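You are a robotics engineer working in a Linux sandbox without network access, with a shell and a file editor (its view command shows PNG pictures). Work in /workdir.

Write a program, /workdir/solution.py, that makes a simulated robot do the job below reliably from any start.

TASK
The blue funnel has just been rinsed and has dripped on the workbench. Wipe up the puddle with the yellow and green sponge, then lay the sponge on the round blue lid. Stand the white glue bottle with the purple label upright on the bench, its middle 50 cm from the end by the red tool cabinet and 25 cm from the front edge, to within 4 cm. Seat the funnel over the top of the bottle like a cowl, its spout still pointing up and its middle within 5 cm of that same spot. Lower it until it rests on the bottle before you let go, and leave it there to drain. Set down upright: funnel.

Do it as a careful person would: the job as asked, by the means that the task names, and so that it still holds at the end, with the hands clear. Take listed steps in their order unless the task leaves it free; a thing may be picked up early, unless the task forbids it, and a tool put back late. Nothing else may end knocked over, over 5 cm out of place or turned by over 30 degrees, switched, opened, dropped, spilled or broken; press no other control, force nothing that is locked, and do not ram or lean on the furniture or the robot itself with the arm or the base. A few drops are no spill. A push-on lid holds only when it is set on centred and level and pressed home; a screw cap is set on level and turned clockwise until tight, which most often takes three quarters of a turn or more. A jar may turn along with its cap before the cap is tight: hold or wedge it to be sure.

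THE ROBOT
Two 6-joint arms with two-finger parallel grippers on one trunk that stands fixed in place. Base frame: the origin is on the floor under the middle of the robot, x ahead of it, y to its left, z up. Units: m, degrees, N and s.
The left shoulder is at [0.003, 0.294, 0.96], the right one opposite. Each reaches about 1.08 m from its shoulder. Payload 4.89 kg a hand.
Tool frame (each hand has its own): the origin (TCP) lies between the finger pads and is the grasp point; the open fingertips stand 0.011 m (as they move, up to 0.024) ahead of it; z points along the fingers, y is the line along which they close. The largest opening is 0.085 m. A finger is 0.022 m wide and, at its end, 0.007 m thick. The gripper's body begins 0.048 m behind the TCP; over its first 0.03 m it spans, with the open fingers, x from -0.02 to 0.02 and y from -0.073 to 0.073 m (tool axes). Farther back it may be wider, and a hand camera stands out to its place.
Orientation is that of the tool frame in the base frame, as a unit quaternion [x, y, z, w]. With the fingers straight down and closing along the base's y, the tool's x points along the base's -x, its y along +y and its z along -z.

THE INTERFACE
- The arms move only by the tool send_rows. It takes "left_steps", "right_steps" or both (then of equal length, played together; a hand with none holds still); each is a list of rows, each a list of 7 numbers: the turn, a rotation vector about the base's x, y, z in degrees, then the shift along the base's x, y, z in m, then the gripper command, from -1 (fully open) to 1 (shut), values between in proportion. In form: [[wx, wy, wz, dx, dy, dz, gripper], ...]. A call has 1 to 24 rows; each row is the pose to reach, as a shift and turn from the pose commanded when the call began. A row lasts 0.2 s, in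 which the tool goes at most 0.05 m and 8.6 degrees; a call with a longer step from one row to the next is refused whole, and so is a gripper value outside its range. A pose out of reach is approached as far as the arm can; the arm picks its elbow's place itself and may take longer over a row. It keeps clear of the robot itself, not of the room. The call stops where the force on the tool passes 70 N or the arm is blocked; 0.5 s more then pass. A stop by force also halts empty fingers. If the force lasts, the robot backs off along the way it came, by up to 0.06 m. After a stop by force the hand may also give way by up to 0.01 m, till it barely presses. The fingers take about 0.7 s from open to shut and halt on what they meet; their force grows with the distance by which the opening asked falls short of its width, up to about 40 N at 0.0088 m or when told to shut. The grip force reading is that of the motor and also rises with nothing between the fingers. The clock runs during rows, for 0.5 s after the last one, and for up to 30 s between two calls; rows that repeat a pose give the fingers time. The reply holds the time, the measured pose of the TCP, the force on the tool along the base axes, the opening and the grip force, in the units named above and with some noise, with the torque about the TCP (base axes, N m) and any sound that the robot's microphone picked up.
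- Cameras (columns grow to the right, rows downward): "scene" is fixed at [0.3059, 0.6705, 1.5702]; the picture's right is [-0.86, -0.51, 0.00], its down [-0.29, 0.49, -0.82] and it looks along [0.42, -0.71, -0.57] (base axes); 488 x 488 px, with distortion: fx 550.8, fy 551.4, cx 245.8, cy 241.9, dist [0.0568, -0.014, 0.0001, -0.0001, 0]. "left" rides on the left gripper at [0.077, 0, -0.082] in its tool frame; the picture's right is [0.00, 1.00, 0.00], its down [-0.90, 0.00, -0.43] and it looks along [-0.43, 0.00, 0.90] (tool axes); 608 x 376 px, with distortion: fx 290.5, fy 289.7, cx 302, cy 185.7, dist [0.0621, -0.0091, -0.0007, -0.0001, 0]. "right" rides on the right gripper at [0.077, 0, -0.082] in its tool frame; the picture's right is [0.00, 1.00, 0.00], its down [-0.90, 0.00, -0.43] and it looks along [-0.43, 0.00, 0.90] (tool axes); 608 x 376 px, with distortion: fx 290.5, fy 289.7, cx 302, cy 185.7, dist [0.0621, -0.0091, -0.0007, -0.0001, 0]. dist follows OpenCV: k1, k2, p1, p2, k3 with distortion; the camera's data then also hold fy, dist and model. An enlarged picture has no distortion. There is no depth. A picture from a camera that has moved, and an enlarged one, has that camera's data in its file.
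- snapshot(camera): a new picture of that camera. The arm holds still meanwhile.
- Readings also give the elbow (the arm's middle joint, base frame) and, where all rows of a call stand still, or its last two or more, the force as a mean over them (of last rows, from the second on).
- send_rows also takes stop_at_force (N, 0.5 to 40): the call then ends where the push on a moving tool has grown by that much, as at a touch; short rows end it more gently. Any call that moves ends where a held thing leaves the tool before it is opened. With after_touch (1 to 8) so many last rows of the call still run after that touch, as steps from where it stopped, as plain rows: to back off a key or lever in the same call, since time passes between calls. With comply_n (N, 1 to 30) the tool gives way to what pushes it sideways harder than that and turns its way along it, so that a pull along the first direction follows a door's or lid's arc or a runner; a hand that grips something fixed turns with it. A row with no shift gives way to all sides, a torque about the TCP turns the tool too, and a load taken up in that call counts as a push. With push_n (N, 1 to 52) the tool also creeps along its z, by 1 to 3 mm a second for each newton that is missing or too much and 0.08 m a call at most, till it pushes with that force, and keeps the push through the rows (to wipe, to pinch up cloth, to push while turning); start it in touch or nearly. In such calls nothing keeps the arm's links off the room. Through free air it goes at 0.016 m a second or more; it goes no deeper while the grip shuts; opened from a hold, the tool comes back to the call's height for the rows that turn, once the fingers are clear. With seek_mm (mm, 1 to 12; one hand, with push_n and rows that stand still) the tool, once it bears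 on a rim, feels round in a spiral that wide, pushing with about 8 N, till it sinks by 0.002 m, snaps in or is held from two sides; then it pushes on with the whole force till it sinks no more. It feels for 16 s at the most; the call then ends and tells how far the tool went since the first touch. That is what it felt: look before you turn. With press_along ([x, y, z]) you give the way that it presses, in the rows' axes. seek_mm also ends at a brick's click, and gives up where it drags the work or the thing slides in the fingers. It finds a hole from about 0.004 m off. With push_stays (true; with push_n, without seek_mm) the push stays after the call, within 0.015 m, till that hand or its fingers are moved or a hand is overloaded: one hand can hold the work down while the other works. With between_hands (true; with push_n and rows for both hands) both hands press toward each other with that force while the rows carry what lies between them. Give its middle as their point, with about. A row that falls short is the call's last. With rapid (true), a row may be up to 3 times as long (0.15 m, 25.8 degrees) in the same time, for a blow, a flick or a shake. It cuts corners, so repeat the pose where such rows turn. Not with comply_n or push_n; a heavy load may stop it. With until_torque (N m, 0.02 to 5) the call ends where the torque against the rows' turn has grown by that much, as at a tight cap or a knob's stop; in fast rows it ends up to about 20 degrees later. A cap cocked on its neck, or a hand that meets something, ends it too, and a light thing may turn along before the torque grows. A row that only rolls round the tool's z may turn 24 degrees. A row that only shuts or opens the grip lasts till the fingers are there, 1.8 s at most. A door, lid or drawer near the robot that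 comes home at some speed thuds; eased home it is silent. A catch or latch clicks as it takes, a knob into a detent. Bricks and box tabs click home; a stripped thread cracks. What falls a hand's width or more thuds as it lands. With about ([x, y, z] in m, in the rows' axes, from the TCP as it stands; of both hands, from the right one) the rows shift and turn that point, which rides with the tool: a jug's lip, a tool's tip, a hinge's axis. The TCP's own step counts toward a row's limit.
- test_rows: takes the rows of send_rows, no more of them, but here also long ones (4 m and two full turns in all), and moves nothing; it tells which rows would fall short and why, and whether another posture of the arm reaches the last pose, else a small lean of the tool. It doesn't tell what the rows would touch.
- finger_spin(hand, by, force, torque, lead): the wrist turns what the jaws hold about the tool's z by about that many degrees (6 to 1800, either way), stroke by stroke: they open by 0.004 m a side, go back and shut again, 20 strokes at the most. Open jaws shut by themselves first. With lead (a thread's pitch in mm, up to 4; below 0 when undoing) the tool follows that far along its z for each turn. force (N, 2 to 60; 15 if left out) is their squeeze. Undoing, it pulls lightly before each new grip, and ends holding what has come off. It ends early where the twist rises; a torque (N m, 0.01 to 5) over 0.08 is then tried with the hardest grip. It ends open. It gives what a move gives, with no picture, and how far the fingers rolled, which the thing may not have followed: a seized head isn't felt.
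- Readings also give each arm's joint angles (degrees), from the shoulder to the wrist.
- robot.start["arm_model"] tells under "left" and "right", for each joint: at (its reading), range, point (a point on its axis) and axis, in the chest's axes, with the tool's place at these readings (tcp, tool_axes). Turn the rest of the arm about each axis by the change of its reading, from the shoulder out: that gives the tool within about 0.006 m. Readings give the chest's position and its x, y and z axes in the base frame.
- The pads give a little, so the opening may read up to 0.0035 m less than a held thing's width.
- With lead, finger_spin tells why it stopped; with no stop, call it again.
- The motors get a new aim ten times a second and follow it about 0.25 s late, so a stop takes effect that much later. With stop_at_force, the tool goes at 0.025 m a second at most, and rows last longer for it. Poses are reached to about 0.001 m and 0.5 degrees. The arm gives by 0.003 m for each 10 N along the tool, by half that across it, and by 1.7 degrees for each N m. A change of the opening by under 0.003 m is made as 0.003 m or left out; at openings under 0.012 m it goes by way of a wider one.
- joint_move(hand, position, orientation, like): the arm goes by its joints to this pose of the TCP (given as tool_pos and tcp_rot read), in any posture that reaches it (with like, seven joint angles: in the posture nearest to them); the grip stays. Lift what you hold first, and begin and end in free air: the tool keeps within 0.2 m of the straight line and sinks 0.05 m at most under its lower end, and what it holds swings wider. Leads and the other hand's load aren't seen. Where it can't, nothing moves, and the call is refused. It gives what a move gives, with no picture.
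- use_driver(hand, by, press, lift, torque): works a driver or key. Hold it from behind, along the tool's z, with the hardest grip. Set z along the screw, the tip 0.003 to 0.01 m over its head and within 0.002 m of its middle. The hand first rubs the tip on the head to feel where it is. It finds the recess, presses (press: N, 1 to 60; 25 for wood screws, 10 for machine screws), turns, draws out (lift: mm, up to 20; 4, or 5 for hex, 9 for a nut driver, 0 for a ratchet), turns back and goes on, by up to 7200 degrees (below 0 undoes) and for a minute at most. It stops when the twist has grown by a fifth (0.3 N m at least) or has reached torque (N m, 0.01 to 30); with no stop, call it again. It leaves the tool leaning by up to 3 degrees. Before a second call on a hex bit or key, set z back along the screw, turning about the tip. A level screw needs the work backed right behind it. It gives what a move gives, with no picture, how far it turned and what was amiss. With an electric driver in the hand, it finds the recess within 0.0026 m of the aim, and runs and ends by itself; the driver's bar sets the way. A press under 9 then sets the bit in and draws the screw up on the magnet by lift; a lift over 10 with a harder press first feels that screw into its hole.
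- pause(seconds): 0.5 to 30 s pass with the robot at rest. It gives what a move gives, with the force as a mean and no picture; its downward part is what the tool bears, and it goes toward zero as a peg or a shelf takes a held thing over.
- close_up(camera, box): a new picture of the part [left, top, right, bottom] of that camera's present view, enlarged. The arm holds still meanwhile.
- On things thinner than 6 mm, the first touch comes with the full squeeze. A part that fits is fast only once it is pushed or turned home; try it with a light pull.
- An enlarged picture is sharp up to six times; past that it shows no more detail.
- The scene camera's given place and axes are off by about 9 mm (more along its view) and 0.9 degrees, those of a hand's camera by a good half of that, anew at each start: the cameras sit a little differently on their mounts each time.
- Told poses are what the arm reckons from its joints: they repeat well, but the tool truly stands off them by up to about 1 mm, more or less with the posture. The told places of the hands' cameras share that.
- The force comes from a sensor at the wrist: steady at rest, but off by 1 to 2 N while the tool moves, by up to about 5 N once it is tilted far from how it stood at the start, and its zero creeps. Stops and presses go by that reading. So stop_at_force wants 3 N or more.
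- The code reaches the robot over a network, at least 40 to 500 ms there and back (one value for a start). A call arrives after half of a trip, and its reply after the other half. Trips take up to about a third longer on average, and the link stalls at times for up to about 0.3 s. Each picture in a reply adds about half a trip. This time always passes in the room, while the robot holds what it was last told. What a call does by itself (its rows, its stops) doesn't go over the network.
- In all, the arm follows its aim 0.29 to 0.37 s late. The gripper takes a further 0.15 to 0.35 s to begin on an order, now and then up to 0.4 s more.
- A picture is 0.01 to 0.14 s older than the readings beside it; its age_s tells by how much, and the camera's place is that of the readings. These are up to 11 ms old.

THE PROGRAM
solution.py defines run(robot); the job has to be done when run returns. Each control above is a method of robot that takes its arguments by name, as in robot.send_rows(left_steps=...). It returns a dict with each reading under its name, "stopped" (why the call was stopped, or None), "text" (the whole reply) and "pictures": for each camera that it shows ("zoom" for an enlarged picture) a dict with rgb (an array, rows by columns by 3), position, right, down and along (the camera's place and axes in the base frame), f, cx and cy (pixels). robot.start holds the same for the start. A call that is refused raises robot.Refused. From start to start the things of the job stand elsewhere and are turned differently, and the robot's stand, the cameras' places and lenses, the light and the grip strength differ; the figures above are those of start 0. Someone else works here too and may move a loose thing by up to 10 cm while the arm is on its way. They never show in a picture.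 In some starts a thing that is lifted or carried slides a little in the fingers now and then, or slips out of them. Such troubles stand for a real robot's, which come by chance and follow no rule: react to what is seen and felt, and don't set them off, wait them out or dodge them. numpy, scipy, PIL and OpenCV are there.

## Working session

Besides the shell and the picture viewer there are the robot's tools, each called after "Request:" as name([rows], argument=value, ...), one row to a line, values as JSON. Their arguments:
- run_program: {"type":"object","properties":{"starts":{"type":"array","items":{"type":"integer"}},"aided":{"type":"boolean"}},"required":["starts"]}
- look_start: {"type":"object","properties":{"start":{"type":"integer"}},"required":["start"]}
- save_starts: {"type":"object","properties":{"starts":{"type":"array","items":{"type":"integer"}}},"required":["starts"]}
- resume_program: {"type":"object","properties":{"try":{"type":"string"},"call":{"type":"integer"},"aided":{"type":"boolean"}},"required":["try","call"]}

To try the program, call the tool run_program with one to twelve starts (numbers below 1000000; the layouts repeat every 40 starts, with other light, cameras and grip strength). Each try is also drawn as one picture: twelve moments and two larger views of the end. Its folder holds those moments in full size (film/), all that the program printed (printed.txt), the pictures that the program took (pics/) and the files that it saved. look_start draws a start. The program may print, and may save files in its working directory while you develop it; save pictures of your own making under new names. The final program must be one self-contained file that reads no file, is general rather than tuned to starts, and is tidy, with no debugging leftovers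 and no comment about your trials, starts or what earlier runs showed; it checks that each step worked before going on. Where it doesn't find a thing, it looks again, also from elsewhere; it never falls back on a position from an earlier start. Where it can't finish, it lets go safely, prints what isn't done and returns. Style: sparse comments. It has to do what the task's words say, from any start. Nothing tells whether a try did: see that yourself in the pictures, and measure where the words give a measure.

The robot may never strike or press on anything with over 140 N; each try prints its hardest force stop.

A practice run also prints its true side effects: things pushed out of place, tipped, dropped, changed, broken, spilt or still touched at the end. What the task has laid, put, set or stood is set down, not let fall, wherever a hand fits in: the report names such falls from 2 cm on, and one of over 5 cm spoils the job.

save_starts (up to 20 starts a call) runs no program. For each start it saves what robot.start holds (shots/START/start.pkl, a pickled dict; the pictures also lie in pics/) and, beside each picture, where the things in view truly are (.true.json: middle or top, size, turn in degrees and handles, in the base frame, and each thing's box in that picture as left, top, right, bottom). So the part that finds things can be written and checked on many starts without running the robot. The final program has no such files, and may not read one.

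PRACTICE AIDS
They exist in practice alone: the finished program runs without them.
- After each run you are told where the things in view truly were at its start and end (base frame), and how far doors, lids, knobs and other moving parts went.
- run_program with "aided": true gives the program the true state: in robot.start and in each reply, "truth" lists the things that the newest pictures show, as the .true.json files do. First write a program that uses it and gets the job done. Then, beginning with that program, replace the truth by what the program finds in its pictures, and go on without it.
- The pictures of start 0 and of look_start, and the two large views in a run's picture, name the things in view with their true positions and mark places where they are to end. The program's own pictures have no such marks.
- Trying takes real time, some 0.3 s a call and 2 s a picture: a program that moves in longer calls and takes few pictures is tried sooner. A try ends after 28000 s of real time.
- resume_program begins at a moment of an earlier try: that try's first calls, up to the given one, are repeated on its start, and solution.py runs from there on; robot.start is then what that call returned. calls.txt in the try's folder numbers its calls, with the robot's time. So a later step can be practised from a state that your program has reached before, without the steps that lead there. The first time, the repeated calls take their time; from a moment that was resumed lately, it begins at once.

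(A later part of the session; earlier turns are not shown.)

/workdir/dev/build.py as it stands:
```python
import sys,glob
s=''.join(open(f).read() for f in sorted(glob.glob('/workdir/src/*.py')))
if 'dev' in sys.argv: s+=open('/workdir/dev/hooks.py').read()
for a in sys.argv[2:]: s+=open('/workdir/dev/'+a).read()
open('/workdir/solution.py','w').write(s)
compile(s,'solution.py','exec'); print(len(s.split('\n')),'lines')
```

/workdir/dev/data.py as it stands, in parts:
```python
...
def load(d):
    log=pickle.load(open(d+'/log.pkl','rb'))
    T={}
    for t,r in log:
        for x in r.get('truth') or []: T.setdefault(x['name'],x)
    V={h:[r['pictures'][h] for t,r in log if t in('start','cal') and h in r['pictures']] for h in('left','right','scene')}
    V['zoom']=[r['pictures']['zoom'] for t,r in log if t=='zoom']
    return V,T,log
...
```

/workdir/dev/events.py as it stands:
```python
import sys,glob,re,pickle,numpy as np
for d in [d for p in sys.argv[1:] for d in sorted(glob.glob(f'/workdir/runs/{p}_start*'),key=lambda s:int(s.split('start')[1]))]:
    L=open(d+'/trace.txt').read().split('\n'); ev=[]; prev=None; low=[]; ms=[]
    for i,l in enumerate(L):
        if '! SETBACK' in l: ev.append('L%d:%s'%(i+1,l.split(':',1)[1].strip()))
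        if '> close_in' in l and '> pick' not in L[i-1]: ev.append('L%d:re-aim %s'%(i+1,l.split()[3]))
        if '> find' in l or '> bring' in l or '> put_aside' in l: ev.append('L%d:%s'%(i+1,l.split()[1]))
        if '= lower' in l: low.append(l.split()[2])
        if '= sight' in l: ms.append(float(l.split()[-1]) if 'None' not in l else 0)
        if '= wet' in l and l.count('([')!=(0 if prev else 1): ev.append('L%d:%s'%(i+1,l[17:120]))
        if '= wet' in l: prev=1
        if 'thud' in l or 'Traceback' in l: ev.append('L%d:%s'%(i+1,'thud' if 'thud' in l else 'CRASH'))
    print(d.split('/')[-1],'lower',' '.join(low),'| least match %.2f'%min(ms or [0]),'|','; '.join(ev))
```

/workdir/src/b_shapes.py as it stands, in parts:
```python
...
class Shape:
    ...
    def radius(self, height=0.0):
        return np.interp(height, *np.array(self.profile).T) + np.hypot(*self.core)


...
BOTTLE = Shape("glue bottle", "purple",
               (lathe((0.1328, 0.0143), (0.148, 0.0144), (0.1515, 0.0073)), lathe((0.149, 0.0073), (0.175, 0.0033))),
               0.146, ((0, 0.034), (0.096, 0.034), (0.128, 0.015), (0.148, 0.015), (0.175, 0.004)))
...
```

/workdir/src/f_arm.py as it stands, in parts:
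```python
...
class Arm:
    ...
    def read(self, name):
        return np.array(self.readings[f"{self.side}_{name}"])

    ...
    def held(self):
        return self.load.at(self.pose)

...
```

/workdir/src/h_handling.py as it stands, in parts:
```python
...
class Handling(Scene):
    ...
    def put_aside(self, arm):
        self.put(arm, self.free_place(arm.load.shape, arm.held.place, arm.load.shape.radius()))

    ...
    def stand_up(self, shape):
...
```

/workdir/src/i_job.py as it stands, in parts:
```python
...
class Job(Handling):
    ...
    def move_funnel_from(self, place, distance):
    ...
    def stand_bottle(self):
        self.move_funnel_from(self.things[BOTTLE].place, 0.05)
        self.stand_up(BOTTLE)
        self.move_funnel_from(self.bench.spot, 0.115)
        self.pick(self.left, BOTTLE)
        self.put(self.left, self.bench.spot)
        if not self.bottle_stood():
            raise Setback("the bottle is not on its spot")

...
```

Request:
run_program(starts=[20,25,65,208,134,56], aided=true)

```text
start 20: the program ran to its end; ended at 270 s after 145 calls; force stops 0; side effects: none; picture: runs/028_start20/film.png
truly, at the start (base frame, m): sponge middle [0.948, -0.149, 0.816]; lid middle [0.74, -0.38, 0.805], turned -90.0 degrees; glue bottle middle [0.67, 0.257, 0.887], turned 110.0 degrees; arms' mounting strip top [0.725, 0.4, 0.8], turned -90.0 degrees; funnel middle [0.684, 0.027, 0.862], turned -162.0 degrees
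truly, at the end (base frame, m): sponge middle [0.741, -0.379, 0.826]; lid middle [0.74, -0.38, 0.805], turned -90.0 degrees; glue bottle middle [0.842, -0.099, 0.887], turned 92.0 degrees; arms' mounting strip top [0.725, 0.4, 0.8], turned -90.0 degrees; funnel middle [0.832, -0.102, 0.952], turned -164.0 degrees
truly, parts that move: steering wheel turns from -35 (shut) to 35 (open) degrees: -0 at the start, -0 to -0 on the way, -0 at the end; front right wheel hub turns from 0 (shut) to 360 (open) degrees: 0 at the start, 0 to 0 on the way, 0 at the end; front outer door latch turns from 0 (shut) to 90 (open) degrees: 0 at the start, 0 to 0 on the way, 0 at the end; throttle trigger slides from 0 (shut) to 12 (open) mm: -0 at the start, -0 to -0 on the way, -0 at the end; transmitter power switch slides from 0 (shut) to 8 (open) mm: 0 at the start, 0 to 0 on the way, 0 at the end
Done: the puddle is wiped up, the sponge is on the lid and the funnel sits on the bottle.

start 25: the program ran to its end; ended at 266 s after 143 calls; force stops 0; side effects: none; picture: runs/028_start25/film.png
truly, at the start (base frame, m): sponge middle [0.947, -0.006, 0.816]; lid middle [0.74, -0.28, 0.805], turned -90.0 degrees; glue bottle middle [0.755, 0.369, 0.887], turned 55.0 degrees; arms' mounting strip top [0.725, 0.5, 0.8], turned -90.0 degrees; funnel middle [0.715, 0.217, 0.862], turned 13.0 degrees
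truly, at the end (base frame, m): sponge middle [0.741, -0.28, 0.826]; lid middle [0.74, -0.28, 0.805], turned -90.0 degrees; glue bottle middle [0.841, 0.001, 0.887], turned 31.0 degrees; arms' mounting strip top [0.725, 0.5, 0.8], turned -90.0 degrees; funnel middle [0.851, 0.002, 0.952], turned 2.0 degrees
truly, parts that move: steering wheel turns from -35 (shut) to 35 (open) degrees: -0 at the start, -0 to -0 on the way, -0 at the end; transmitter power switch slides from 0 (shut) to 8 (open) mm: 0 at the start, 0 to 0 on the way, 0 at the end; front right wheel hub turns from 0 (shut) to 360 (open) degrees: 0 at the start, 0 to 0 on the way, 0 at the end; throttle trigger slides from 0 (shut) to 12 (open) mm: -0 at the start, -0 to -0 on the way, -0 at the end; outer battery door turns from 0 (shut) to 90 (open) degrees: 90 at the start, 90 to 90 on the way, 90 at the end; front outer door latch turns from 0 (shut) to 90 (open) degrees: 0 at the start, 0 to 0 on the way, 0 at the end
Done: the puddle is wiped up, the sponge is on the lid and the funnel sits on the bottle.

start 65: the program ran to its end; ended at 282 s after 145 calls; force stops 0; side effects: none; picture: runs/028_start65/film.png
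truly, at the start (base frame, m): sponge middle [0.947, -0.006, 0.816]; lid middle [0.74, -0.28, 0.805], turned -90.0 degrees; glue bottle middle [0.755, 0.369, 0.887], turned 55.0 degrees; arms' mounting strip top [0.725, 0.5, 0.8], turned -90.0 degrees; funnel middle [0.715, 0.217, 0.862], turned 13.0 degrees
truly, at the end (base frame, m): sponge middle [0.74, -0.28, 0.826]; lid middle [0.74, -0.28, 0.805], turned -90.0 degrees; glue bottle middle [0.839, 0.005, 0.887], turned 31.0 degrees; arms' mounting strip top [0.725, 0.5, 0.8], turned -90.0 degrees; funnel middle [0.849, 0.006, 0.952], turned 3.0 degrees
truly, parts that move: steering wheel turns from -35 (shut) to 35 (open) degrees: -0 at the start, -0 to -0 on the way, -0 at the end; front right wheel hub turns from 0 (shut) to 360 (open) degrees: 0 at the start, 0 to 0 on the way, 0 at the end; throttle trigger slides from 0 (shut) to 12 (open) mm: -0 at the start, -0 to -0 on the way, -0 at the end; outer battery door turns from 0 (shut) to 90 (open) degrees: 90 at the start, 90 to 90 on the way, 90 at the end; front outer door latch turns from 0 (shut) to 90 (open) degrees: 0 at the start, 0 to 0 on the way, 0 at the end; transmitter power switch slides from 0 (shut) to 8 (open) mm: 0 at the start, 0 to 0 on the way, 0 at the end
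Done: the puddle is wiped up, the sponge is on the lid and the funnel sits on the bottle.

start 208: the program ran to its end; ended at 210 s after 111 calls; force stops 0; side effects: none; picture: runs/028_start208/film.png
truly, at the start (base frame, m): sponge middle [0.809, 0.016, 0.816]; lid middle [0.64, -0.28, 0.805], turned -90.0 degrees; glue bottle middle [0.598, 0.364, 0.887], turned -27.0 degrees; arms' mounting strip top [0.625, 0.5, 0.8], turned -90.0 degrees; funnel middle [0.557, 0.121, 0.862], turned 40.0 degrees
truly, at the end (base frame, m): sponge middle [0.641, -0.279, 0.826]; lid middle [0.64, -0.28, 0.805], turned -90.0 degrees; glue bottle middle [0.737, 0.0, 0.887], turned -53.0 degrees; arms' mounting strip top [0.625, 0.5, 0.8], turned -90.0 degrees; funnel middle [0.745, 0.007, 0.952], turned 41.0 degrees
truly, parts that move: steering wheel turns from -35 (shut) to 35 (open) degrees: -0 at the start, -0 to -0 on the way, -0 at the end; transmitter power switch slides from 0 (shut) to 8 (open) mm: 0 at the start, 0 to 0 on the way, 0 at the end; throttle trigger slides from 0 (shut) to 12 (open) mm: -0 at the start, -0 to -0 on the way, -0 at the end; front right wheel hub turns from 0 (shut) to 360 (open) degrees: 0 at the start, 0 to 0 on the way, 0 at the end; front outer door latch turns from 0 (shut) to 90 (open) degrees: 0 at the start, 0 to 0 on the way, 0 at the end
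Done: the puddle is wiped up, the sponge is on the lid and the funnel sits on the bottle.

start 134: the program ran to its end; ended at 232 s after 113 calls; force stops 0; side effects: none; picture: runs/028_start134/film.png
truly, at the start (base frame, m): sponge middle [0.84, -0.042, 0.816]; lid middle [0.64, -0.28, 0.805], turned -90.0 degrees; glue bottle middle [0.571, 0.364, 0.887], turned 46.0 degrees; arms' mounting strip top [0.625, 0.5, 0.8], turned -90.0 degrees; funnel middle [0.552, 0.092, 0.862], turned -59.0 degrees
truly, at the end (base frame, m): sponge middle [0.64, -0.28, 0.826]; lid middle [0.64, -0.28, 0.805], turned -90.0 degrees; glue bottle middle [0.735, 0.001, 0.887], turned 20.0 degrees; arms' mounting strip top [0.625, 0.5, 0.8], turned -90.0 degrees; funnel middle [0.741, -0.007, 0.952], turned -57.0 degrees
truly, parts that move: steering wheel turns from -35 (shut) to 35 (open) degrees: -0 at the start, -0 to -0 on the way, -0 at the end; transmitter power switch slides from 0 (shut) to 8 (open) mm: 0 at the start, 0 to 0 on the way, 0 at the end; throttle trigger slides from 0 (shut) to 12 (open) mm: -0 at the start, -0 to -0 on the way, -0 at the end; front right wheel hub turns from 0 (shut) to 360 (open) degrees: 0 at the start, 0 to 0 on the way, 0 at the end; front outer door latch turns from 0 (shut) to 90 (open) degrees: 0 at the start, 0 to 0 on the way, 0 at the end; outer battery door turns from 0 (shut) to 90 (open) degrees: 90 at the start, 90 to 90 on the way, 90 at the end
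Done: the puddle is wiped up, the sponge is on the lid and the funnel sits on the bottle.

start 56: the program ran to its end; ended at 234 s after 109 calls; force stops 0; side effects: none; picture: runs/028_start56/film.png
truly, at the start (base frame, m): sponge middle [0.823, -0.094, 0.816]; lid middle [0.69, -0.33, 0.805], turned -90.0 degrees; glue bottle middle [0.77, 0.318, 0.887], turned 145.0 degrees; arms' mounting strip top [0.675, 0.45, 0.8], turned -90.0 degrees; funnel middle [0.651, 0.07, 0.862], turned 107.0 degrees
truly, at the end (base frame, m): sponge middle [0.691, -0.329, 0.826]; lid middle [0.69, -0.33, 0.805], turned -90.0 degrees; glue bottle middle [0.786, -0.049, 0.887], turned 121.0 degrees; arms' mounting strip top [0.675, 0.45, 0.8], turned -90.0 degrees; funnel middle [0.784, -0.04, 0.952], turned 105.0 degrees
truly, parts that move: steering wheel turns from -35 (shut) to 35 (open) degrees: -0 at the start, -0 to -0 on the way, -0 at the end; throttle trigger slides from 0 (shut) to 12 (open) mm: -0 at the start, -0 to -0 on the way, -0 at the end; front right wheel hub turns from 0 (shut) to 360 (open) degrees: 0 at the start, 0 to 0 on the way, 0 at the end; front outer door latch turns from 0 (shut) to 90 (open) degrees: 0 at the start, 0 to 0 on the way, 0 at the end; outer battery door turns from 0 (shut) to 90 (open) degrees: 90 at the start, 90 to 90 on the way, 90 at the end; transmitter power switch slides from 0 (shut) to 8 (open) mm: 0 at the start, 0 to 0 on the way, 0 at the end
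Done: the puddle is wiped up, the sponge is on the lid and the funnel sits on the bottle.
```

```bash
cd /workdir; python dev/events.py 028; cat dev/mis1.py dev/plan.py; ls runs | grep -E "^02[0-4]"; cat runs/02[0-4]_*/printed.txt | head -60
```

```text
028_start20 lower 7.4 5.8 6.2 0.2 -0.6 | least match 0.61 | L20:[([0.721, -0.195], 1125), ([1.071, -0.097], 36)]; L25:there is no clear way within reach; L26:bring_nearer
028_start25 lower 5.9 2.3 2.7 -1.1 -0.5 | least match 0.63 | L20:[([0.719, -0.095], 1112), ([1.07, 0.017], 41)]; L25:there is no clear way within reach; L26:bring_nearer
028_start56 lower 6.5 6.8 -0.4 -1.2 | least match 0.61 | 
028_start65 lower 4.1 2.0 2.8 -1.8 -0.7 | least match 0.62 | L25:there is no clear way within reach; L26:bring_nearer
028_start134 lower 3.6 3.6 1.1 -0.1 | least match 0.60 | L20:[([0.621, -0.095], 1109), ([1.14, -0.027], 135), ([1.14, -0.07], 37)]
028_start208 lower 5.1 4.5 0.4 -0.3 | least match 0.61 | L20:[([0.618, -0.095], 1097), ([0.966, 0.051], 38)]

ATTEMPTS = 5
def MISCHIEF(spy):
    """Skips the wipe; carries a thing somewhere and pushes it over or drops the funnel."""
    key = int(round(spy.start['left_tool_pos'][0] * 1e4))
    kind, ang, where = PLAN.get(key) or PLAN[None]
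    print('key', key, kind, ang, where)
    work = Job.work; state = []
    Job.wiped = lambda j: j.bench is not None
    def w(j):
        if state: return work(j)
        j.puddle = None; arm = j.left
        if not j.sponge_laid(): j.lay_sponge()
        if where is not None and apart(j.things[BOTTLE].place, j.bench.spot + [where[0], where[1], 0]) > 0.02:
            j.pick(arm, BOTTLE); j.put(arm, j.bench.spot + [where[0], where[1], 0]); j.park(arm)
        t = j.things[BOTTLE]
        if kind == 'bottle':
            d = yawed(ang) @ [1, 0, 0]
            ax = pointing(arm.outward(t.place), 30); arm.set_opening(0.0); state.append(1)
            p = Pose(t.point(0.157) - 0.055 * d, ax); j.travel(arm, p)
            arm.follow([p.shifted(d * 0.125)], 0.05)
            arm.follow([arm.pose.shifted(0.1 * UP)])
        else:
            j.pick(arm, FUNNEL); j.carry(arm, t.point(SEAT))
            arm.follow([arm.pose.shifted(yawed(ang) @ [kind, 0, 0])], 0.05); arm.release()
        state.append(1); spy.pause(seconds=3)
        raise Setback('mischief done')
    Job.work = w

PLAN = {4494: (0.06, -90, (0, 0)), 4453: (0.02, 160, (0, 0)), 3711: (0.055, 120, (0, 0)), None: ('bottle', -90, None)}cat: 'runs/02[0-4]_*/printed.txt': No such file or directory
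```

View /workdir/runs/028_start25/film.png

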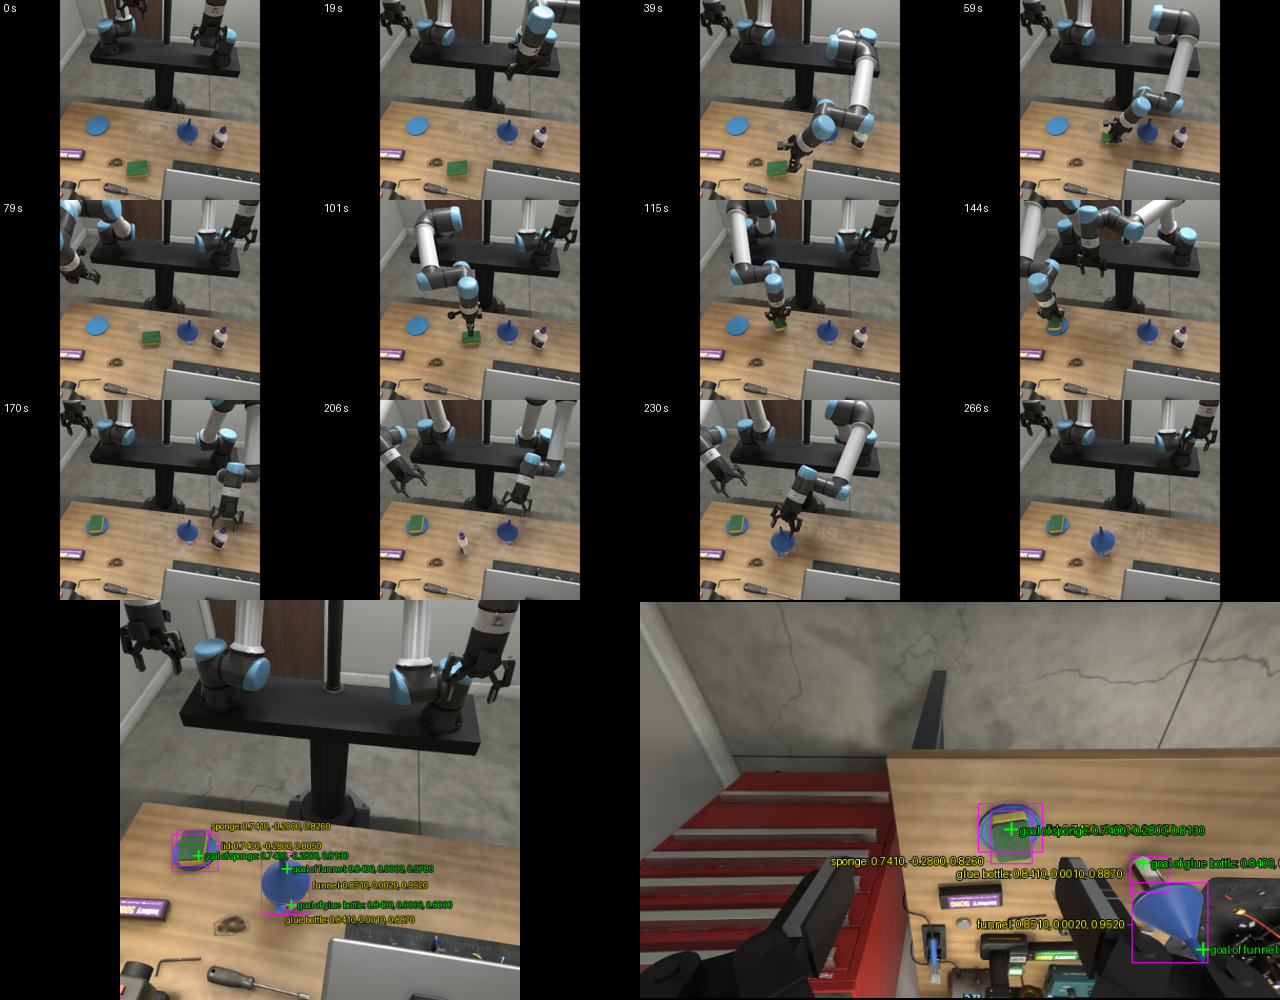

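```bash
cd /workdir; python - <<'E'
import glob,pickle
for d in sorted(glob.glob('shots/*'),key=lambda s:int(s.split('/')[1])):
    s=pickle.load(open(d+'/start.pkl','rb')); k=int(round(s['left_tool_pos'][0]*1e4))
    if int(d.split('/')[1])<20: print(d,k,end='; ')
E
cat > dev/plan.py <<'E'

PLAN = {4494: (0.06, -90, (0, 0)), 4453: (0.02, 160, (0, 0)), 3711: (0.055, 120, (0, 0)), 3629: ('bottle', 200, (0, 0)), None: ('bottle', -90, None)}
E
python dev/build.py dev mis1.py plan.py
```

```text
shots/0 3629; shots/1 4506; shots/2 3539; shots/3 4869; shots/4 3754; shots/5 3644; shots/6 4527; shots/7 3761; shots/8 4284; shots/9 4479; shots/10 4565; shots/11 3530; shots/12 5003; shots/13 3711; shots/14 5075; shots/15 4494; shots/16 4515; shots/17 5050; shots/18 3511; shots/19 4453; 1477 lines
```

Request:
run_program(starts=[0,13,15,19,5], aided=true)

```text
start 0: the program ran to its end; ended at 329 s after 155 calls; force stops 0; side effects: sponge was laid on the spill, not wiped over it; picture: runs/029_start0/film.png
truly, at the start (base frame, m): sponge middle [0.86, -0.125, 0.816]; lid middle [0.69, -0.33, 0.805], turned -90.0 degrees; glue bottle middle [0.78, 0.336, 0.887], turned -71.0 degrees; arms' mounting strip top [0.675, 0.45, 0.8], turned -90.0 degrees; funnel middle [0.764, 0.13, 0.862], turned 84.0 degrees
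truly, at the end (base frame, m): sponge middle [0.691, -0.33, 0.826]; lid middle [0.69, -0.33, 0.805], turned -90.0 degrees; glue bottle middle [0.794, -0.051, 0.887], turned 125.0 degrees; arms' mounting strip top [0.675, 0.45, 0.8], turned -90.0 degrees; funnel middle [0.797, -0.041, 0.952], turned 74.0 degrees
truly, parts that move: steering wheel turns from -35 (shut) to 35 (open) degrees: -0 at the start, -0 to -0 on the way, -0 at the end; transmitter power switch slides from 0 (shut) to 8 (open) mm: 0 at the start, 0 to 0 on the way, 0 at the end; throttle trigger slides from 0 (shut) to 12 (open) mm: -0 at the start, -0 to -0 on the way, -0 at the end; front right wheel hub turns from 0 (shut) to 360 (open) degrees: 0 at the start, 0 to 0 on the way, 0 at the end; front outer door latch turns from 0 (shut) to 90 (open) degrees: 0 at the start, 0 to 0 on the way, 0 at the end
key 3629 bottle 200 (0, 0)
Setback: mischief done.
Done: the puddle is wiped up, the sponge is on the lid and the funnel sits on the bottle.

start 13: the program ran to its end; ended at 347 s after 158 calls; force stops 0; side effects: funnel tipped; funnel on the floor; funnel was dropped, not set down; sponge was laid on the spill, not wiped over it; picture: runs/029_start13/film.png
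truly, at the start (base frame, m): sponge middle [0.866, -0.056, 0.816]; lid middle [0.64, -0.33, 0.805], turned -90.0 degrees; glue bottle middle [0.732, 0.333, 0.887], turned -80.0 degrees; arms' mounting strip top [0.625, 0.45, 0.8], turned -90.0 degrees; funnel middle [0.59, 0.115, 0.862], turned -19.0 degrees
truly, at the end (base frame, m): sponge middle [0.642, -0.33, 0.826]; lid middle [0.64, -0.33, 0.805], turned -90.0 degrees; glue bottle middle [0.746, -0.049, 0.887], turned -110.0 degrees; arms' mounting strip top [0.625, 0.45, 0.8], turned -90.0 degrees; funnel middle [0.006, 0.36, 0.025], turned 111.0 degrees
truly, parts that move: steering wheel turns from -35 (shut) to 35 (open) degrees: -0 at the start, -0 to -0 on the way, -0 at the end; transmitter power switch slides from 0 (shut) to 8 (open) mm: 0 at the start, 0 to 0 on the way, 0 at the end; throttle trigger slides from 0 (shut) to 12 (open) mm: -0 at the start, -0 to -0 on the way, -0 at the end; front right wheel hub turns from 0 (shut) to 360 (open) degrees: 0 at the start, 0 to 0 on the way, 0 at the end; front outer door latch turns from 0 (shut) to 90 (open) degrees: 0 at the start, 0 to 0 on the way, 0 at the end; rear outer door latch turns from 0 (shut) to 90 (open) degrees: 0 at the start, 0 to 0 on the way, 0 at the end; rear right wheel hub turns from 0 (shut) to 360 (open) degrees: 0 at the start, 0 to 0 on the way, 0 at the end
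key 3711 0.055 120 (0, 0)
Setback: the glue bottle is not in the fingers.
Setback: mischief done.
Setback: the funnel is not in sight.
Setback: the funnel is not in sight.
Not done: seating the funnel

start 15: the program ran to its end; ended at 296 s after 158 calls; force stops 0; side effects: funnel tipped; funnel was dropped, not set down; sponge was laid on the spill, not wiped over it; picture: runs/029_start15/film.png
truly, at the start (base frame, m): sponge middle [0.792, -0.114, 0.816]; lid middle [0.64, -0.38, 0.805], turned -90.0 degrees; glue bottle middle [0.639, 0.254, 0.887], turned -161.0 degrees; arms' mounting strip top [0.625, 0.4, 0.8], turned -90.0 degrees; funnel middle [0.644, 0.101, 0.862], turned 61.0 degrees
truly, at the end (base frame, m): sponge middle [0.637, -0.381, 0.826]; lid middle [0.638, -0.38, 0.805], turned -91.0 degrees; glue bottle middle [0.739, -0.1, 0.887], turned 177.0 degrees; arms' mounting strip top [0.625, 0.4, 0.8], turned -90.0 degrees; funnel middle [0.778, -0.448, 0.834], turned 12.0 degrees
truly, parts that move: steering wheel turns from -35 (shut) to 35 (open) degrees: -0 at the start, -0 to -0 on the way, -0 at the end; transmitter power switch slides from 0 (shut) to 8 (open) mm: 0 at the start, 0 to 0 on the way, 0 at the end; throttle trigger slides from 0 (shut) to 12 (open) mm: -0 at the start, -0 to -0 on the way, -0 at the end; front right wheel hub turns from 0 (shut) to 360 (open) degrees: 0 at the start, 0 to 0 on the way, 0 at the end; front outer door latch turns from 0 (shut) to 90 (open) degrees: 0 at the start, 0 to 0 on the way, 0 at the end
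key 4494 0.06 -90 (0, 0)
Setback: mischief done.
Setback: there is no clear way within reach.
Setback: there is no clear way within reach.
Setback: there is no clear way within reach.
Setback: there is no clear way within reach.
Not done: seating the funnel

start 19: the program ran to its end; ended at 285 s after 152 calls; force stops 0; side effects: funnel was dropped, not set down; sponge was laid on the spill, not wiped over it; picture: runs/029_start19/film.png
truly, at the start (base frame, m): sponge middle [0.765, -0.077, 0.816]; lid middle [0.64, -0.33, 0.805], turned -90.0 degrees; glue bottle middle [0.621, 0.311, 0.887], turned 179.0 degrees; arms' mounting strip top [0.625, 0.45, 0.8], turned -90.0 degrees; funnel middle [0.591, 0.047, 0.862], turned 148.0 degrees
truly, at the end (base frame, m): sponge middle [0.641, -0.329, 0.826]; lid middle [0.64, -0.33, 0.805], turned -90.0 degrees; glue bottle middle [0.74, -0.047, 0.887], turned 170.0 degrees; arms' mounting strip top [0.625, 0.45, 0.8], turned -90.0 degrees; funnel middle [0.732, -0.041, 0.952], turned 141.0 degrees
truly, parts that move: steering wheel turns from -35 (shut) to 35 (open) degrees: -0 at the start, -0 to -0 on the way, -0 at the end; transmitter power switch slides from 0 (shut) to 8 (open) mm: 0 at the start, 0 to 0 on the way, 0 at the end; throttle trigger slides from 0 (shut) to 12 (open) mm: -0 at the start, -0 to -0 on the way, -0 at the end; front right wheel hub turns from 0 (shut) to 360 (open) degrees: 0 at the start, 0 to 0 on the way, 0 at the end; front outer door latch turns from 0 (shut) to 90 (open) degrees: 0 at the start, 0 to 0 on the way, 0 at the end
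key 4453 0.02 160 (0, 0)
Setback: mischief done.
Done: the puddle is wiped up, the sponge is on the lid and the funnel sits on the bottle.

start 5: the program ran to its end; ended at 288 s after 133 calls; force stops 0; side effects: glue bottle tipped; sponge was laid on the spill, not wiped over it; picture: runs/029_start5/film.png
truly, at the start (base frame, m): sponge middle [0.873, -0.082, 0.816]; lid middle [0.69, -0.33, 0.805], turned -90.0 degrees; glue bottle middle [0.626, 0.317, 0.887], turned -155.0 degrees; arms' mounting strip top [0.675, 0.45, 0.8], turned -90.0 degrees; funnel middle [0.605, 0.166, 0.862], turned -7.0 degrees
truly, at the end (base frame, m): sponge middle [0.691, -0.33, 0.826]; lid middle [0.69, -0.33, 0.805], turned -90.0 degrees; glue bottle middle [0.663, 0.223, 0.821], turned -159.0 degrees; arms' mounting strip top [0.675, 0.45, 0.8], turned -90.0 degrees; funnel middle [0.605, 0.166, 0.862], turned -7.0 degrees
truly, parts that move: steering wheel turns from -35 (shut) to 35 (open) degrees: -0 at the start, -0 to -0 on the way, -0 at the end; transmitter power switch slides from 0 (shut) to 8 (open) mm: 0 at the start, 0 to 0 on the way, 0 at the end; throttle trigger slides from 0 (shut) to 12 (open) mm: -0 at the start, -0 to -0 on the way, -0 at the end; front right wheel hub turns from 0 (shut) to 360 (open) degrees: 0 at the start, 0 to 0 on the way, 0 at the end; front outer door latch turns from 0 (shut) to 90 (open) degrees: 0 at the start, 0 to 0 on the way, 0 at the end; outer battery door turns from 0 (shut) to 90 (open) degrees: 90 at the start, 90 to 90 on the way, 90 at the end
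key 3644 bottle -90 None
Setback: mischief done.
Setback: there is no clear way within reach.
Setback: there is no clear way within reach.
Setback: there is no clear way within reach.
Setback: there is no clear way within reach.
Not done: standing the bottle on its spot; seating the funnel
```

View /workdir/runs/029_start5/film.png

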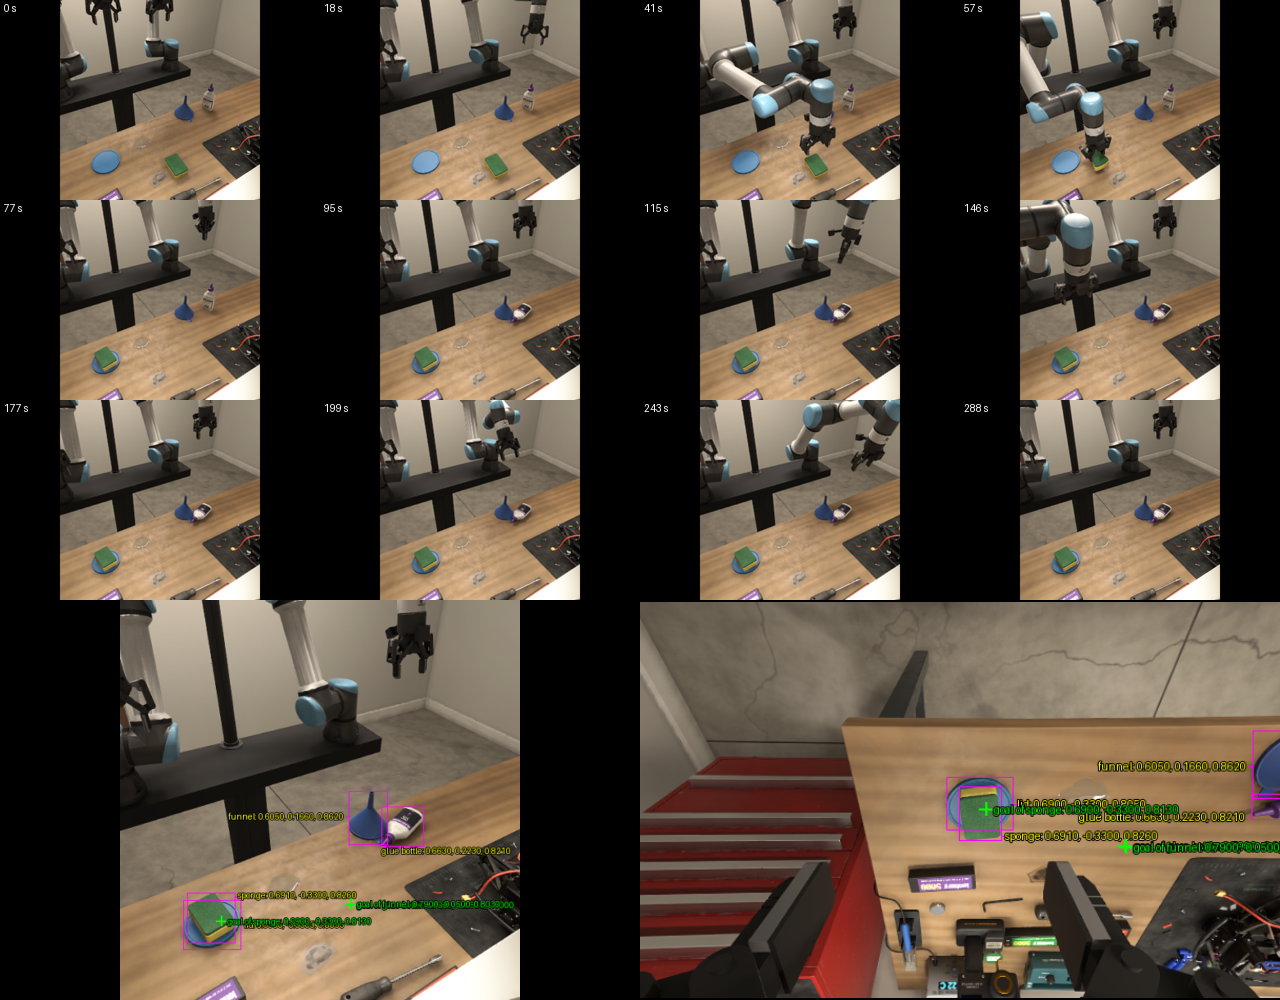

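View /workdir/runs/029_start15/film.png

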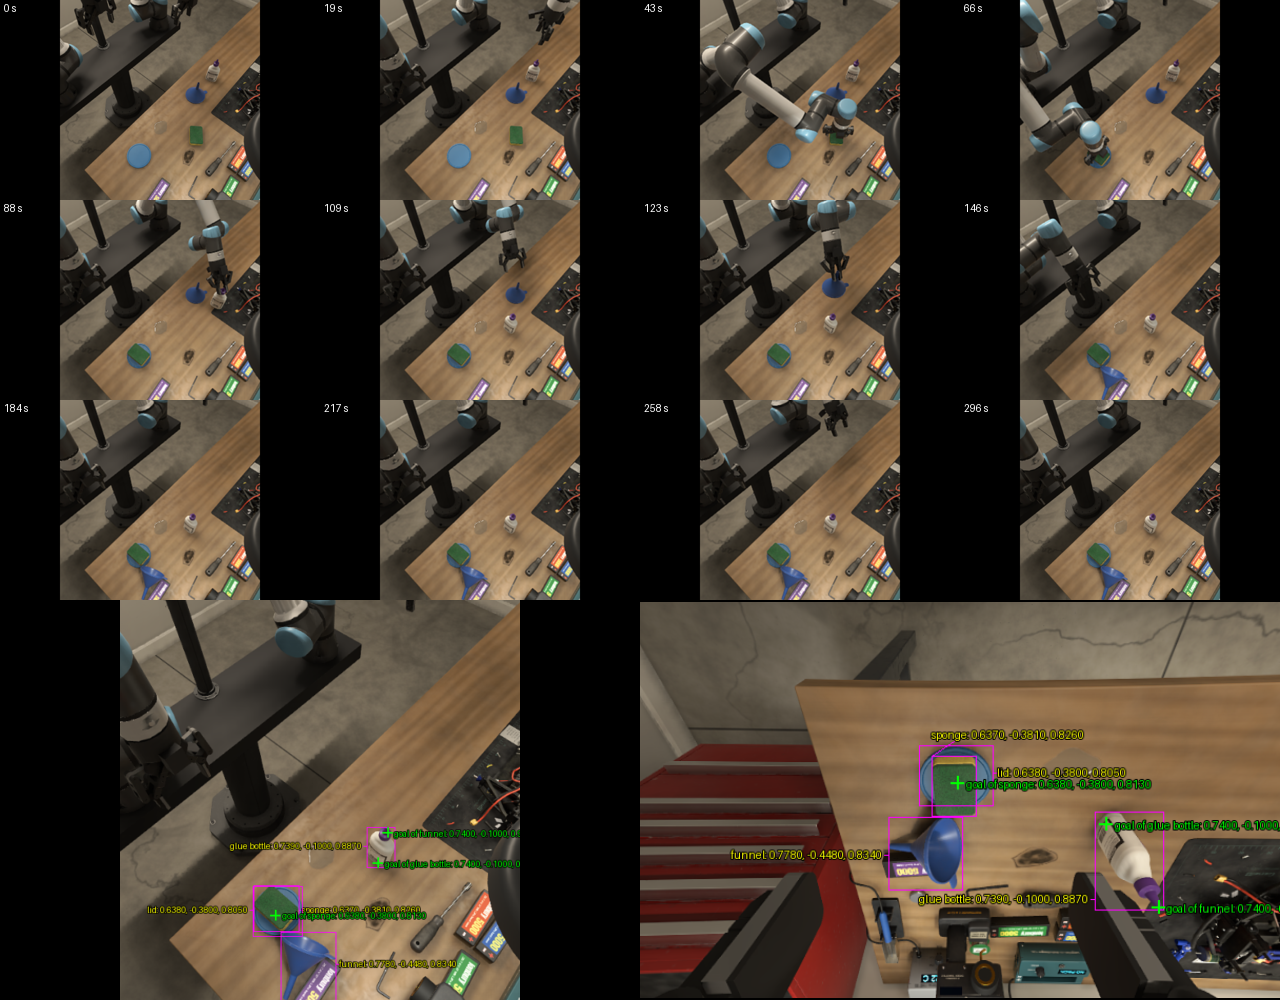

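```bash
cd /workdir; grep -n -A22 "mischief done" runs/029_start5/trace.txt | cut -c1-220 | head -40; echo; grep -n -A22 "mischief done" runs/029_start15/trace.txt | cut -c1-220 | head -40
```

```text
(no output)
```

```bash
cd /workdir; python - <<'E'
p='src/i_job.py'; s=open(p).read()
s=s.replace('''        self.move_funnel_from(self.things[BOTTLE].place, 0.05)
        self.stand_up(BOTTLE)
''','''        self.move_funnel_from(self.things[BOTTLE].middle, 0.14 if self.things[BOTTLE].fallen else 0.05)
        self.stand_up(BOTTLE)
''')
open(p,'w').write(s)
p='src/h_handling.py'; s=open(p).read()
s=s.replace('''arm.held.place, arm.load.shape.radius()))''','''arm.held.place, arm.load.shape.radius() + 0.02))''')
open(p,'w').write(s)
E
cat > dev/plan.py <<'E'

PLAN = {4506: ('bottle', -120, None), 3539: ('bottle', -60, None), 4527: ('bottle', 90, (0, 0)), 3761: ('bottle', 10, (0, 0)), None: ('bottle', -90, None)}
E
python dev/build.py dev mis1.py plan.py
```

```text
1477 lines
```

Request:
run_program(starts=[5,1,2,6,7], aided=true)

```text
start 5: the program ran to its end; ended at 337 s after 158 calls; force stops 0; side effects: sponge was laid on the spill, not wiped over it; picture: runs/030_start5/film.png
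truly, at the start (base frame, m): sponge middle [0.873, -0.082, 0.816]; lid middle [0.69, -0.33, 0.805], turned -90.0 degrees; glue bottle middle [0.626, 0.317, 0.887], turned -155.0 degrees; arms' mounting strip top [0.675, 0.45, 0.8], turned -90.0 degrees; funnel middle [0.605, 0.166, 0.862], turned -7.0 degrees
truly, at the end (base frame, m): sponge middle [0.69, -0.329, 0.826]; lid middle [0.69, -0.33, 0.805], turned -90.0 degrees; glue bottle middle [0.788, -0.049, 0.887], turned -125.0 degrees; arms' mounting strip top [0.675, 0.45, 0.8], turned -90.0 degrees; funnel middle [0.798, -0.052, 0.952], turned -16.0 degrees
truly, parts that move: steering wheel turns from -35 (shut) to 35 (open) degrees: -0 at the start, -0 to -0 on the way, -0 at the end; throttle trigger slides from 0 (shut) to 12 (open) mm: -0 at the start, -0 to -0 on the way, -0 at the end; front right wheel hub turns from 0 (shut) to 360 (open) degrees: 0 at the start, 0 to 0 on the way, 0 at the end; front outer door latch turns from 0 (shut) to 90 (open) degrees: 0 at the start, 0 to 0 on the way, 0 at the end; outer battery door turns from 0 (shut) to 90 (open) degrees: 90 at the start, 90 to 90 on the way, 90 at the end; transmitter power switch slides from 0 (shut) to 8 (open) mm: 0 at the start, 0 to 0 on the way, 0 at the end; rear right wheel hub turns from 0 (shut) to 360 (open) degrees: 0 at the start, 0 to 0 on the way, 0 at the end
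key 3644 bottle -90 None
Setback: mischief done.
Done: the puddle is wiped up, the sponge is on the lid and the funnel sits on the bottle.

start 1: the program ran to its end; ended at 280 s after 153 calls; force stops 0; side effects: sponge was laid on the spill, not wiped over it; picture: runs/030_start1/film.png
truly, at the start (base frame, m): sponge middle [0.803, -0.09, 0.816]; lid middle [0.64, -0.38, 0.805], turned -90.0 degrees; glue bottle middle [0.569, 0.252, 0.887], turned 44.0 degrees; arms' mounting strip top [0.625, 0.4, 0.8], turned -90.0 degrees; funnel middle [0.627, 0.083, 0.862], turned -61.0 degrees
truly, at the end (base frame, m): sponge middle [0.64, -0.379, 0.826]; lid middle [0.64, -0.38, 0.805], turned -90.0 degrees; glue bottle middle [0.737, -0.099, 0.887], turned 55.0 degrees; arms' mounting strip top [0.625, 0.4, 0.8], turned -90.0 degrees; funnel middle [0.741, -0.108, 0.952], turned -64.0 degrees
truly, parts that move: steering wheel turns from -35 (shut) to 35 (open) degrees: -0 at the start, -0 to -0 on the way, -0 at the end; transmitter power switch slides from 0 (shut) to 8 (open) mm: 0 at the start, 0 to 0 on the way, 0 at the end; throttle trigger slides from 0 (shut) to 12 (open) mm: -0 at the start, -0 to -0 on the way, -0 at the end; front right wheel hub turns from 0 (shut) to 360 (open) degrees: 0 at the start, 0 to 0 on the way, 0 at the end; front outer door latch turns from 0 (shut) to 90 (open) degrees: 0 at the start, 0 to 0 on the way, 0 at the end
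key 4506 bottle -120 None
Setback: mischief done.
Done: the puddle is wiped up, the sponge is on the lid and the funnel sits on the bottle.

start 2: the program ran to its end; ended at 332 s after 162 calls; force stops 0; side effects: glue bottle tipped; sponge was laid on the spill, not wiped over it; picture: runs/030_start2/film.png
truly, at the start (base frame, m): sponge middle [0.902, -0.178, 0.816]; lid middle [0.69, -0.28, 0.805], turned -90.0 degrees; glue bottle middle [0.787, 0.357, 0.887], turned 64.0 degrees; arms' mounting strip top [0.675, 0.5, 0.8], turned -90.0 degrees; funnel middle [0.665, 0.313, 0.862], turned -99.0 degrees
truly, at the end (base frame, m): sponge middle [0.69, -0.278, 0.826]; lid middle [0.69, -0.28, 0.805], turned -90.0 degrees; glue bottle middle [0.863, 0.312, 0.823], turned 41.0 degrees; arms' mounting strip top [0.675, 0.5, 0.8], turned -90.0 degrees; funnel middle [0.665, 0.313, 0.862], turned -99.0 degrees
truly, parts that move: steering wheel turns from -35 (shut) to 35 (open) degrees: -0 at the start, -0 to -0 on the way, -0 at the end; transmitter power switch slides from 0 (shut) to 8 (open) mm: 0 at the start, 0 to 0 on the way, 0 at the end; throttle trigger slides from 0 (shut) to 12 (open) mm: -0 at the start, -0 to -0 on the way, -0 at the end; front right wheel hub turns from 0 (shut) to 360 (open) degrees: 0 at the start, 0 to 0.2 on the way, 0.2 at the end; front outer door latch turns from 0 (shut) to 90 (open) degrees: 0 at the start, 0 to 0 on the way, 0 at the end
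key 3539 bottle -60 None
Setback: mischief done.
Setback: the hand met something on its way to the glue bottle.
Setback: the hand met something on its way to the glue bottle.
Setback: the hand met something on its way to the glue bottle.
Setback: the hand met something on its way to the glue bottle.
Not done: standing the bottle on its spot; seating the funnel

start 6: the program ran to its end; ended at 418 s after 187 calls; force stops 0; side effects: sponge was laid on the spill, not wiped over it; picture: runs/030_start6/film.png
truly, at the start (base frame, m): sponge middle [0.901, -0.31, 0.816]; lid middle [0.74, -0.38, 0.805], turned -90.0 degrees; glue bottle middle [0.747, 0.258, 0.887], turned 131.0 degrees; arms' mounting strip top [0.725, 0.4, 0.8], turned -90.0 degrees; funnel middle [0.695, -0.025, 0.862], turned -35.0 degrees
truly, at the end (base frame, m): sponge middle [0.74, -0.379, 0.826]; lid middle [0.74, -0.38, 0.805], turned -90.0 degrees; glue bottle middle [0.842, -0.1, 0.887], turned 58.0 degrees; arms' mounting strip top [0.725, 0.4, 0.8], turned -90.0 degrees; funnel middle [0.85, -0.105, 0.952], turned -33.0 degrees
truly, parts that move: steering wheel turns from -35 (shut) to 35 (open) degrees: -0 at the start, -0 to -0 on the way, -0 at the end; transmitter power switch slides from 0 (shut) to 8 (open) mm: 0 at the start, 0 to 0 on the way, 0 at the end; front right wheel hub turns from 0 (shut) to 360 (open) degrees: 0 at the start, 0 to 0 on the way, 0 at the end; front outer door latch turns from 0 (shut) to 90 (open) degrees: 0 at the start, 0 to 0 on the way, 0 at the end; throttle trigger slides from 0 (shut) to 12 (open) mm: -0 at the start, -0 to -0 on the way, -0 at the end; outer battery door turns from 0 (shut) to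 90 (open) degrees: 90 at the start, 90 to 90 on the way, 90 at the end
key 4527 bottle 90 (0, 0)
Setback: mischief done.
Done: the puddle is wiped up, the sponge is on the lid and the funnel sits on the bottle.

start 7: the program ran to its end; ended at 410 s after 214 calls; force stops 0; side effects: sponge was laid on the spill, not wiped over it; picture: runs/030_start7/film.png
truly, at the start (base frame, m): sponge middle [0.823, -0.306, 0.816]; lid middle [0.69, -0.38, 0.805], turned -90.0 degrees; glue bottle middle [0.792, 0.261, 0.888], turned 5.0 degrees; arms' mounting strip top [0.675, 0.4, 0.8], turned -90.0 degrees; funnel middle [0.757, 0.054, 0.862], turned 147.0 degrees
truly, at the end (base frame, m): sponge middle [0.688, -0.378, 0.826]; lid middle [0.69, -0.38, 0.805], turned -90.0 degrees; glue bottle middle [0.786, -0.1, 0.887], turned -90.0 degrees; arms' mounting strip top [0.675, 0.4, 0.8], turned -90.0 degrees; funnel middle [0.778, -0.093, 0.952], turned 136.0 degrees
truly, parts that move: steering wheel turns from -35 (shut) to 35 (open) degrees: -0 at the start, -0 to -0 on the way, -0 at the end; transmitter power switch slides from 0 (shut) to 8 (open) mm: 0 at the start, 0 to 0 on the way, 0 at the end; throttle trigger slides from 0 (shut) to 12 (open) mm: -0 at the start, -0 to -0 on the way, -0 at the end; front right wheel hub turns from 0 (shut) to 360 (open) degrees: 0 at the start, 0 to 0 on the way, 0 at the end; front outer door latch turns from 0 (shut) to 90 (open) degrees: 0 at the start, 0 to 0 on the way, 0 at the end; outer battery door turns from 0 (shut) to 90 (open) degrees: 90 at the start, 90 to 90 on the way, 90 at the end
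key 3761 bottle 10 (0, 0)
Setback: mischief done.
Setback: the glue bottle is not in the fingers.
Done: the puddle is wiped up, the sponge is on the lid and the funnel sits on the bottle.
```

```bash
cd /workdir; python dev/build.py; awk 'length>120{print FILENAME": "FNR": "length}' solution.py; python -m pyflakes solution.py 2>&1 | head; python - <<'E'
import ast,re,collections
s=open('solution.py').read(); t=ast.parse(s)
names=[n.name for n in ast.walk(t) if isinstance(n,(ast.FunctionDef,ast.ClassDef))]
names+=[x.id for n in t.body if isinstance(n,ast.Assign) for tg in n.targets for x in ast.walk(tg) if isinstance(x,ast.Name)]
names+=[n.attr for n in ast.walk(t) if isinstance(n,ast.Attribute) and isinstance(n.ctx,ast.Store)]
for n in sorted(set(names)):
    if len(re.findall(r'\b'+n+r'\b',s))<2: print('unused',n)
E
grep -n "#" solution.py | cut -c1-140; grep -nE "open\(|truth|pickle|print\(" solution.py; export OMP_NUM_THREADS=1 OPENBLAS_NUM_THREADS=1; time timeout 500 python dev/fuzz.py 0 1000:1300 | cut -c1-400
```

```text
1395 lines
python3.13: No module named pyflakes
unused __missing__
unused run
61:# ---------------------------------------------------------------- shapes
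74:    parts: tuple  # the coloured parts, each convex
75:    eye: float  # height of their middle
76:    profile: tuple  # (height, radius) rings of the whole thing
102:SEAT = 0.0895  # height of the funnel's rim when it rests on the bottle
108:    place: np.ndarray  # middle of its foot
161:# ---------------------------------------------------------------- pictures
163:COLOURS = {  # ranges of hue and of saturation, least brightness
264:# ---------------------------------------------------------------- fitting shapes to pictures
266:STANDING = np.array([0.05, 0.05, 1e-5, 1e-5, 1e-5, 0.5])  # how freely a fit may shift (m) and turn (rad)
314:        # The true edge is where the colour is halfway between inside and outside.
438:# ---------------------------------------------------------------- the bench top
442:STRIDE = 5  # cells to a step of a route
474:        self.oddness = np.ones(self.seen.shape, np.float32)  # how far the colour is from that of the wood
502:            # From outside the edge a camera would take the bench's side for its top.
583:# ---------------------------------------------------------------- arms
631:    height: float  # where on the thing the fingers close
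632:    short: float  # how far short of that point the TCP stays
634:    least_width: float  # narrower than this, the thing is gone
663:    foot: np.ndarray  # in the tool frame
824:# ---------------------------------------------------------------- seeing and moving in the scene
827:         ((0.72, 0.25, 1.14), 0, -20))  # place, azimuth and lean of the left tool; mirrored for the right
933:        # The small things are easier to tell from clutter once the large ones have set the cameras right.
996:# ---------------------------------------------------------------- handling things
1000:# Grasps as the tool's azimuth from the thing's length, its lean and its roll.
1228:# ---------------------------------------------------------------- the job
1237:        self.lowered = False  # whether the funnel was lowered onto the bottle, not dropped there
1353:        # Off centre, the bottle's nozzle catches on the mouth of the spout: then try a little to each side.
1384:                print("Done: the puddle is wiped up, the sponge is on the lid and the funnel sits on the bottle.")
1389:            print(f"Setback: {setback}.")
1394:    print("Not done:", "; ".join(job.undone()) or "the last check")
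0 of 300 odd; 149 fetches; benches 9
real	6m14.372s
user	12m8.205s
sys	0m6.720s
```

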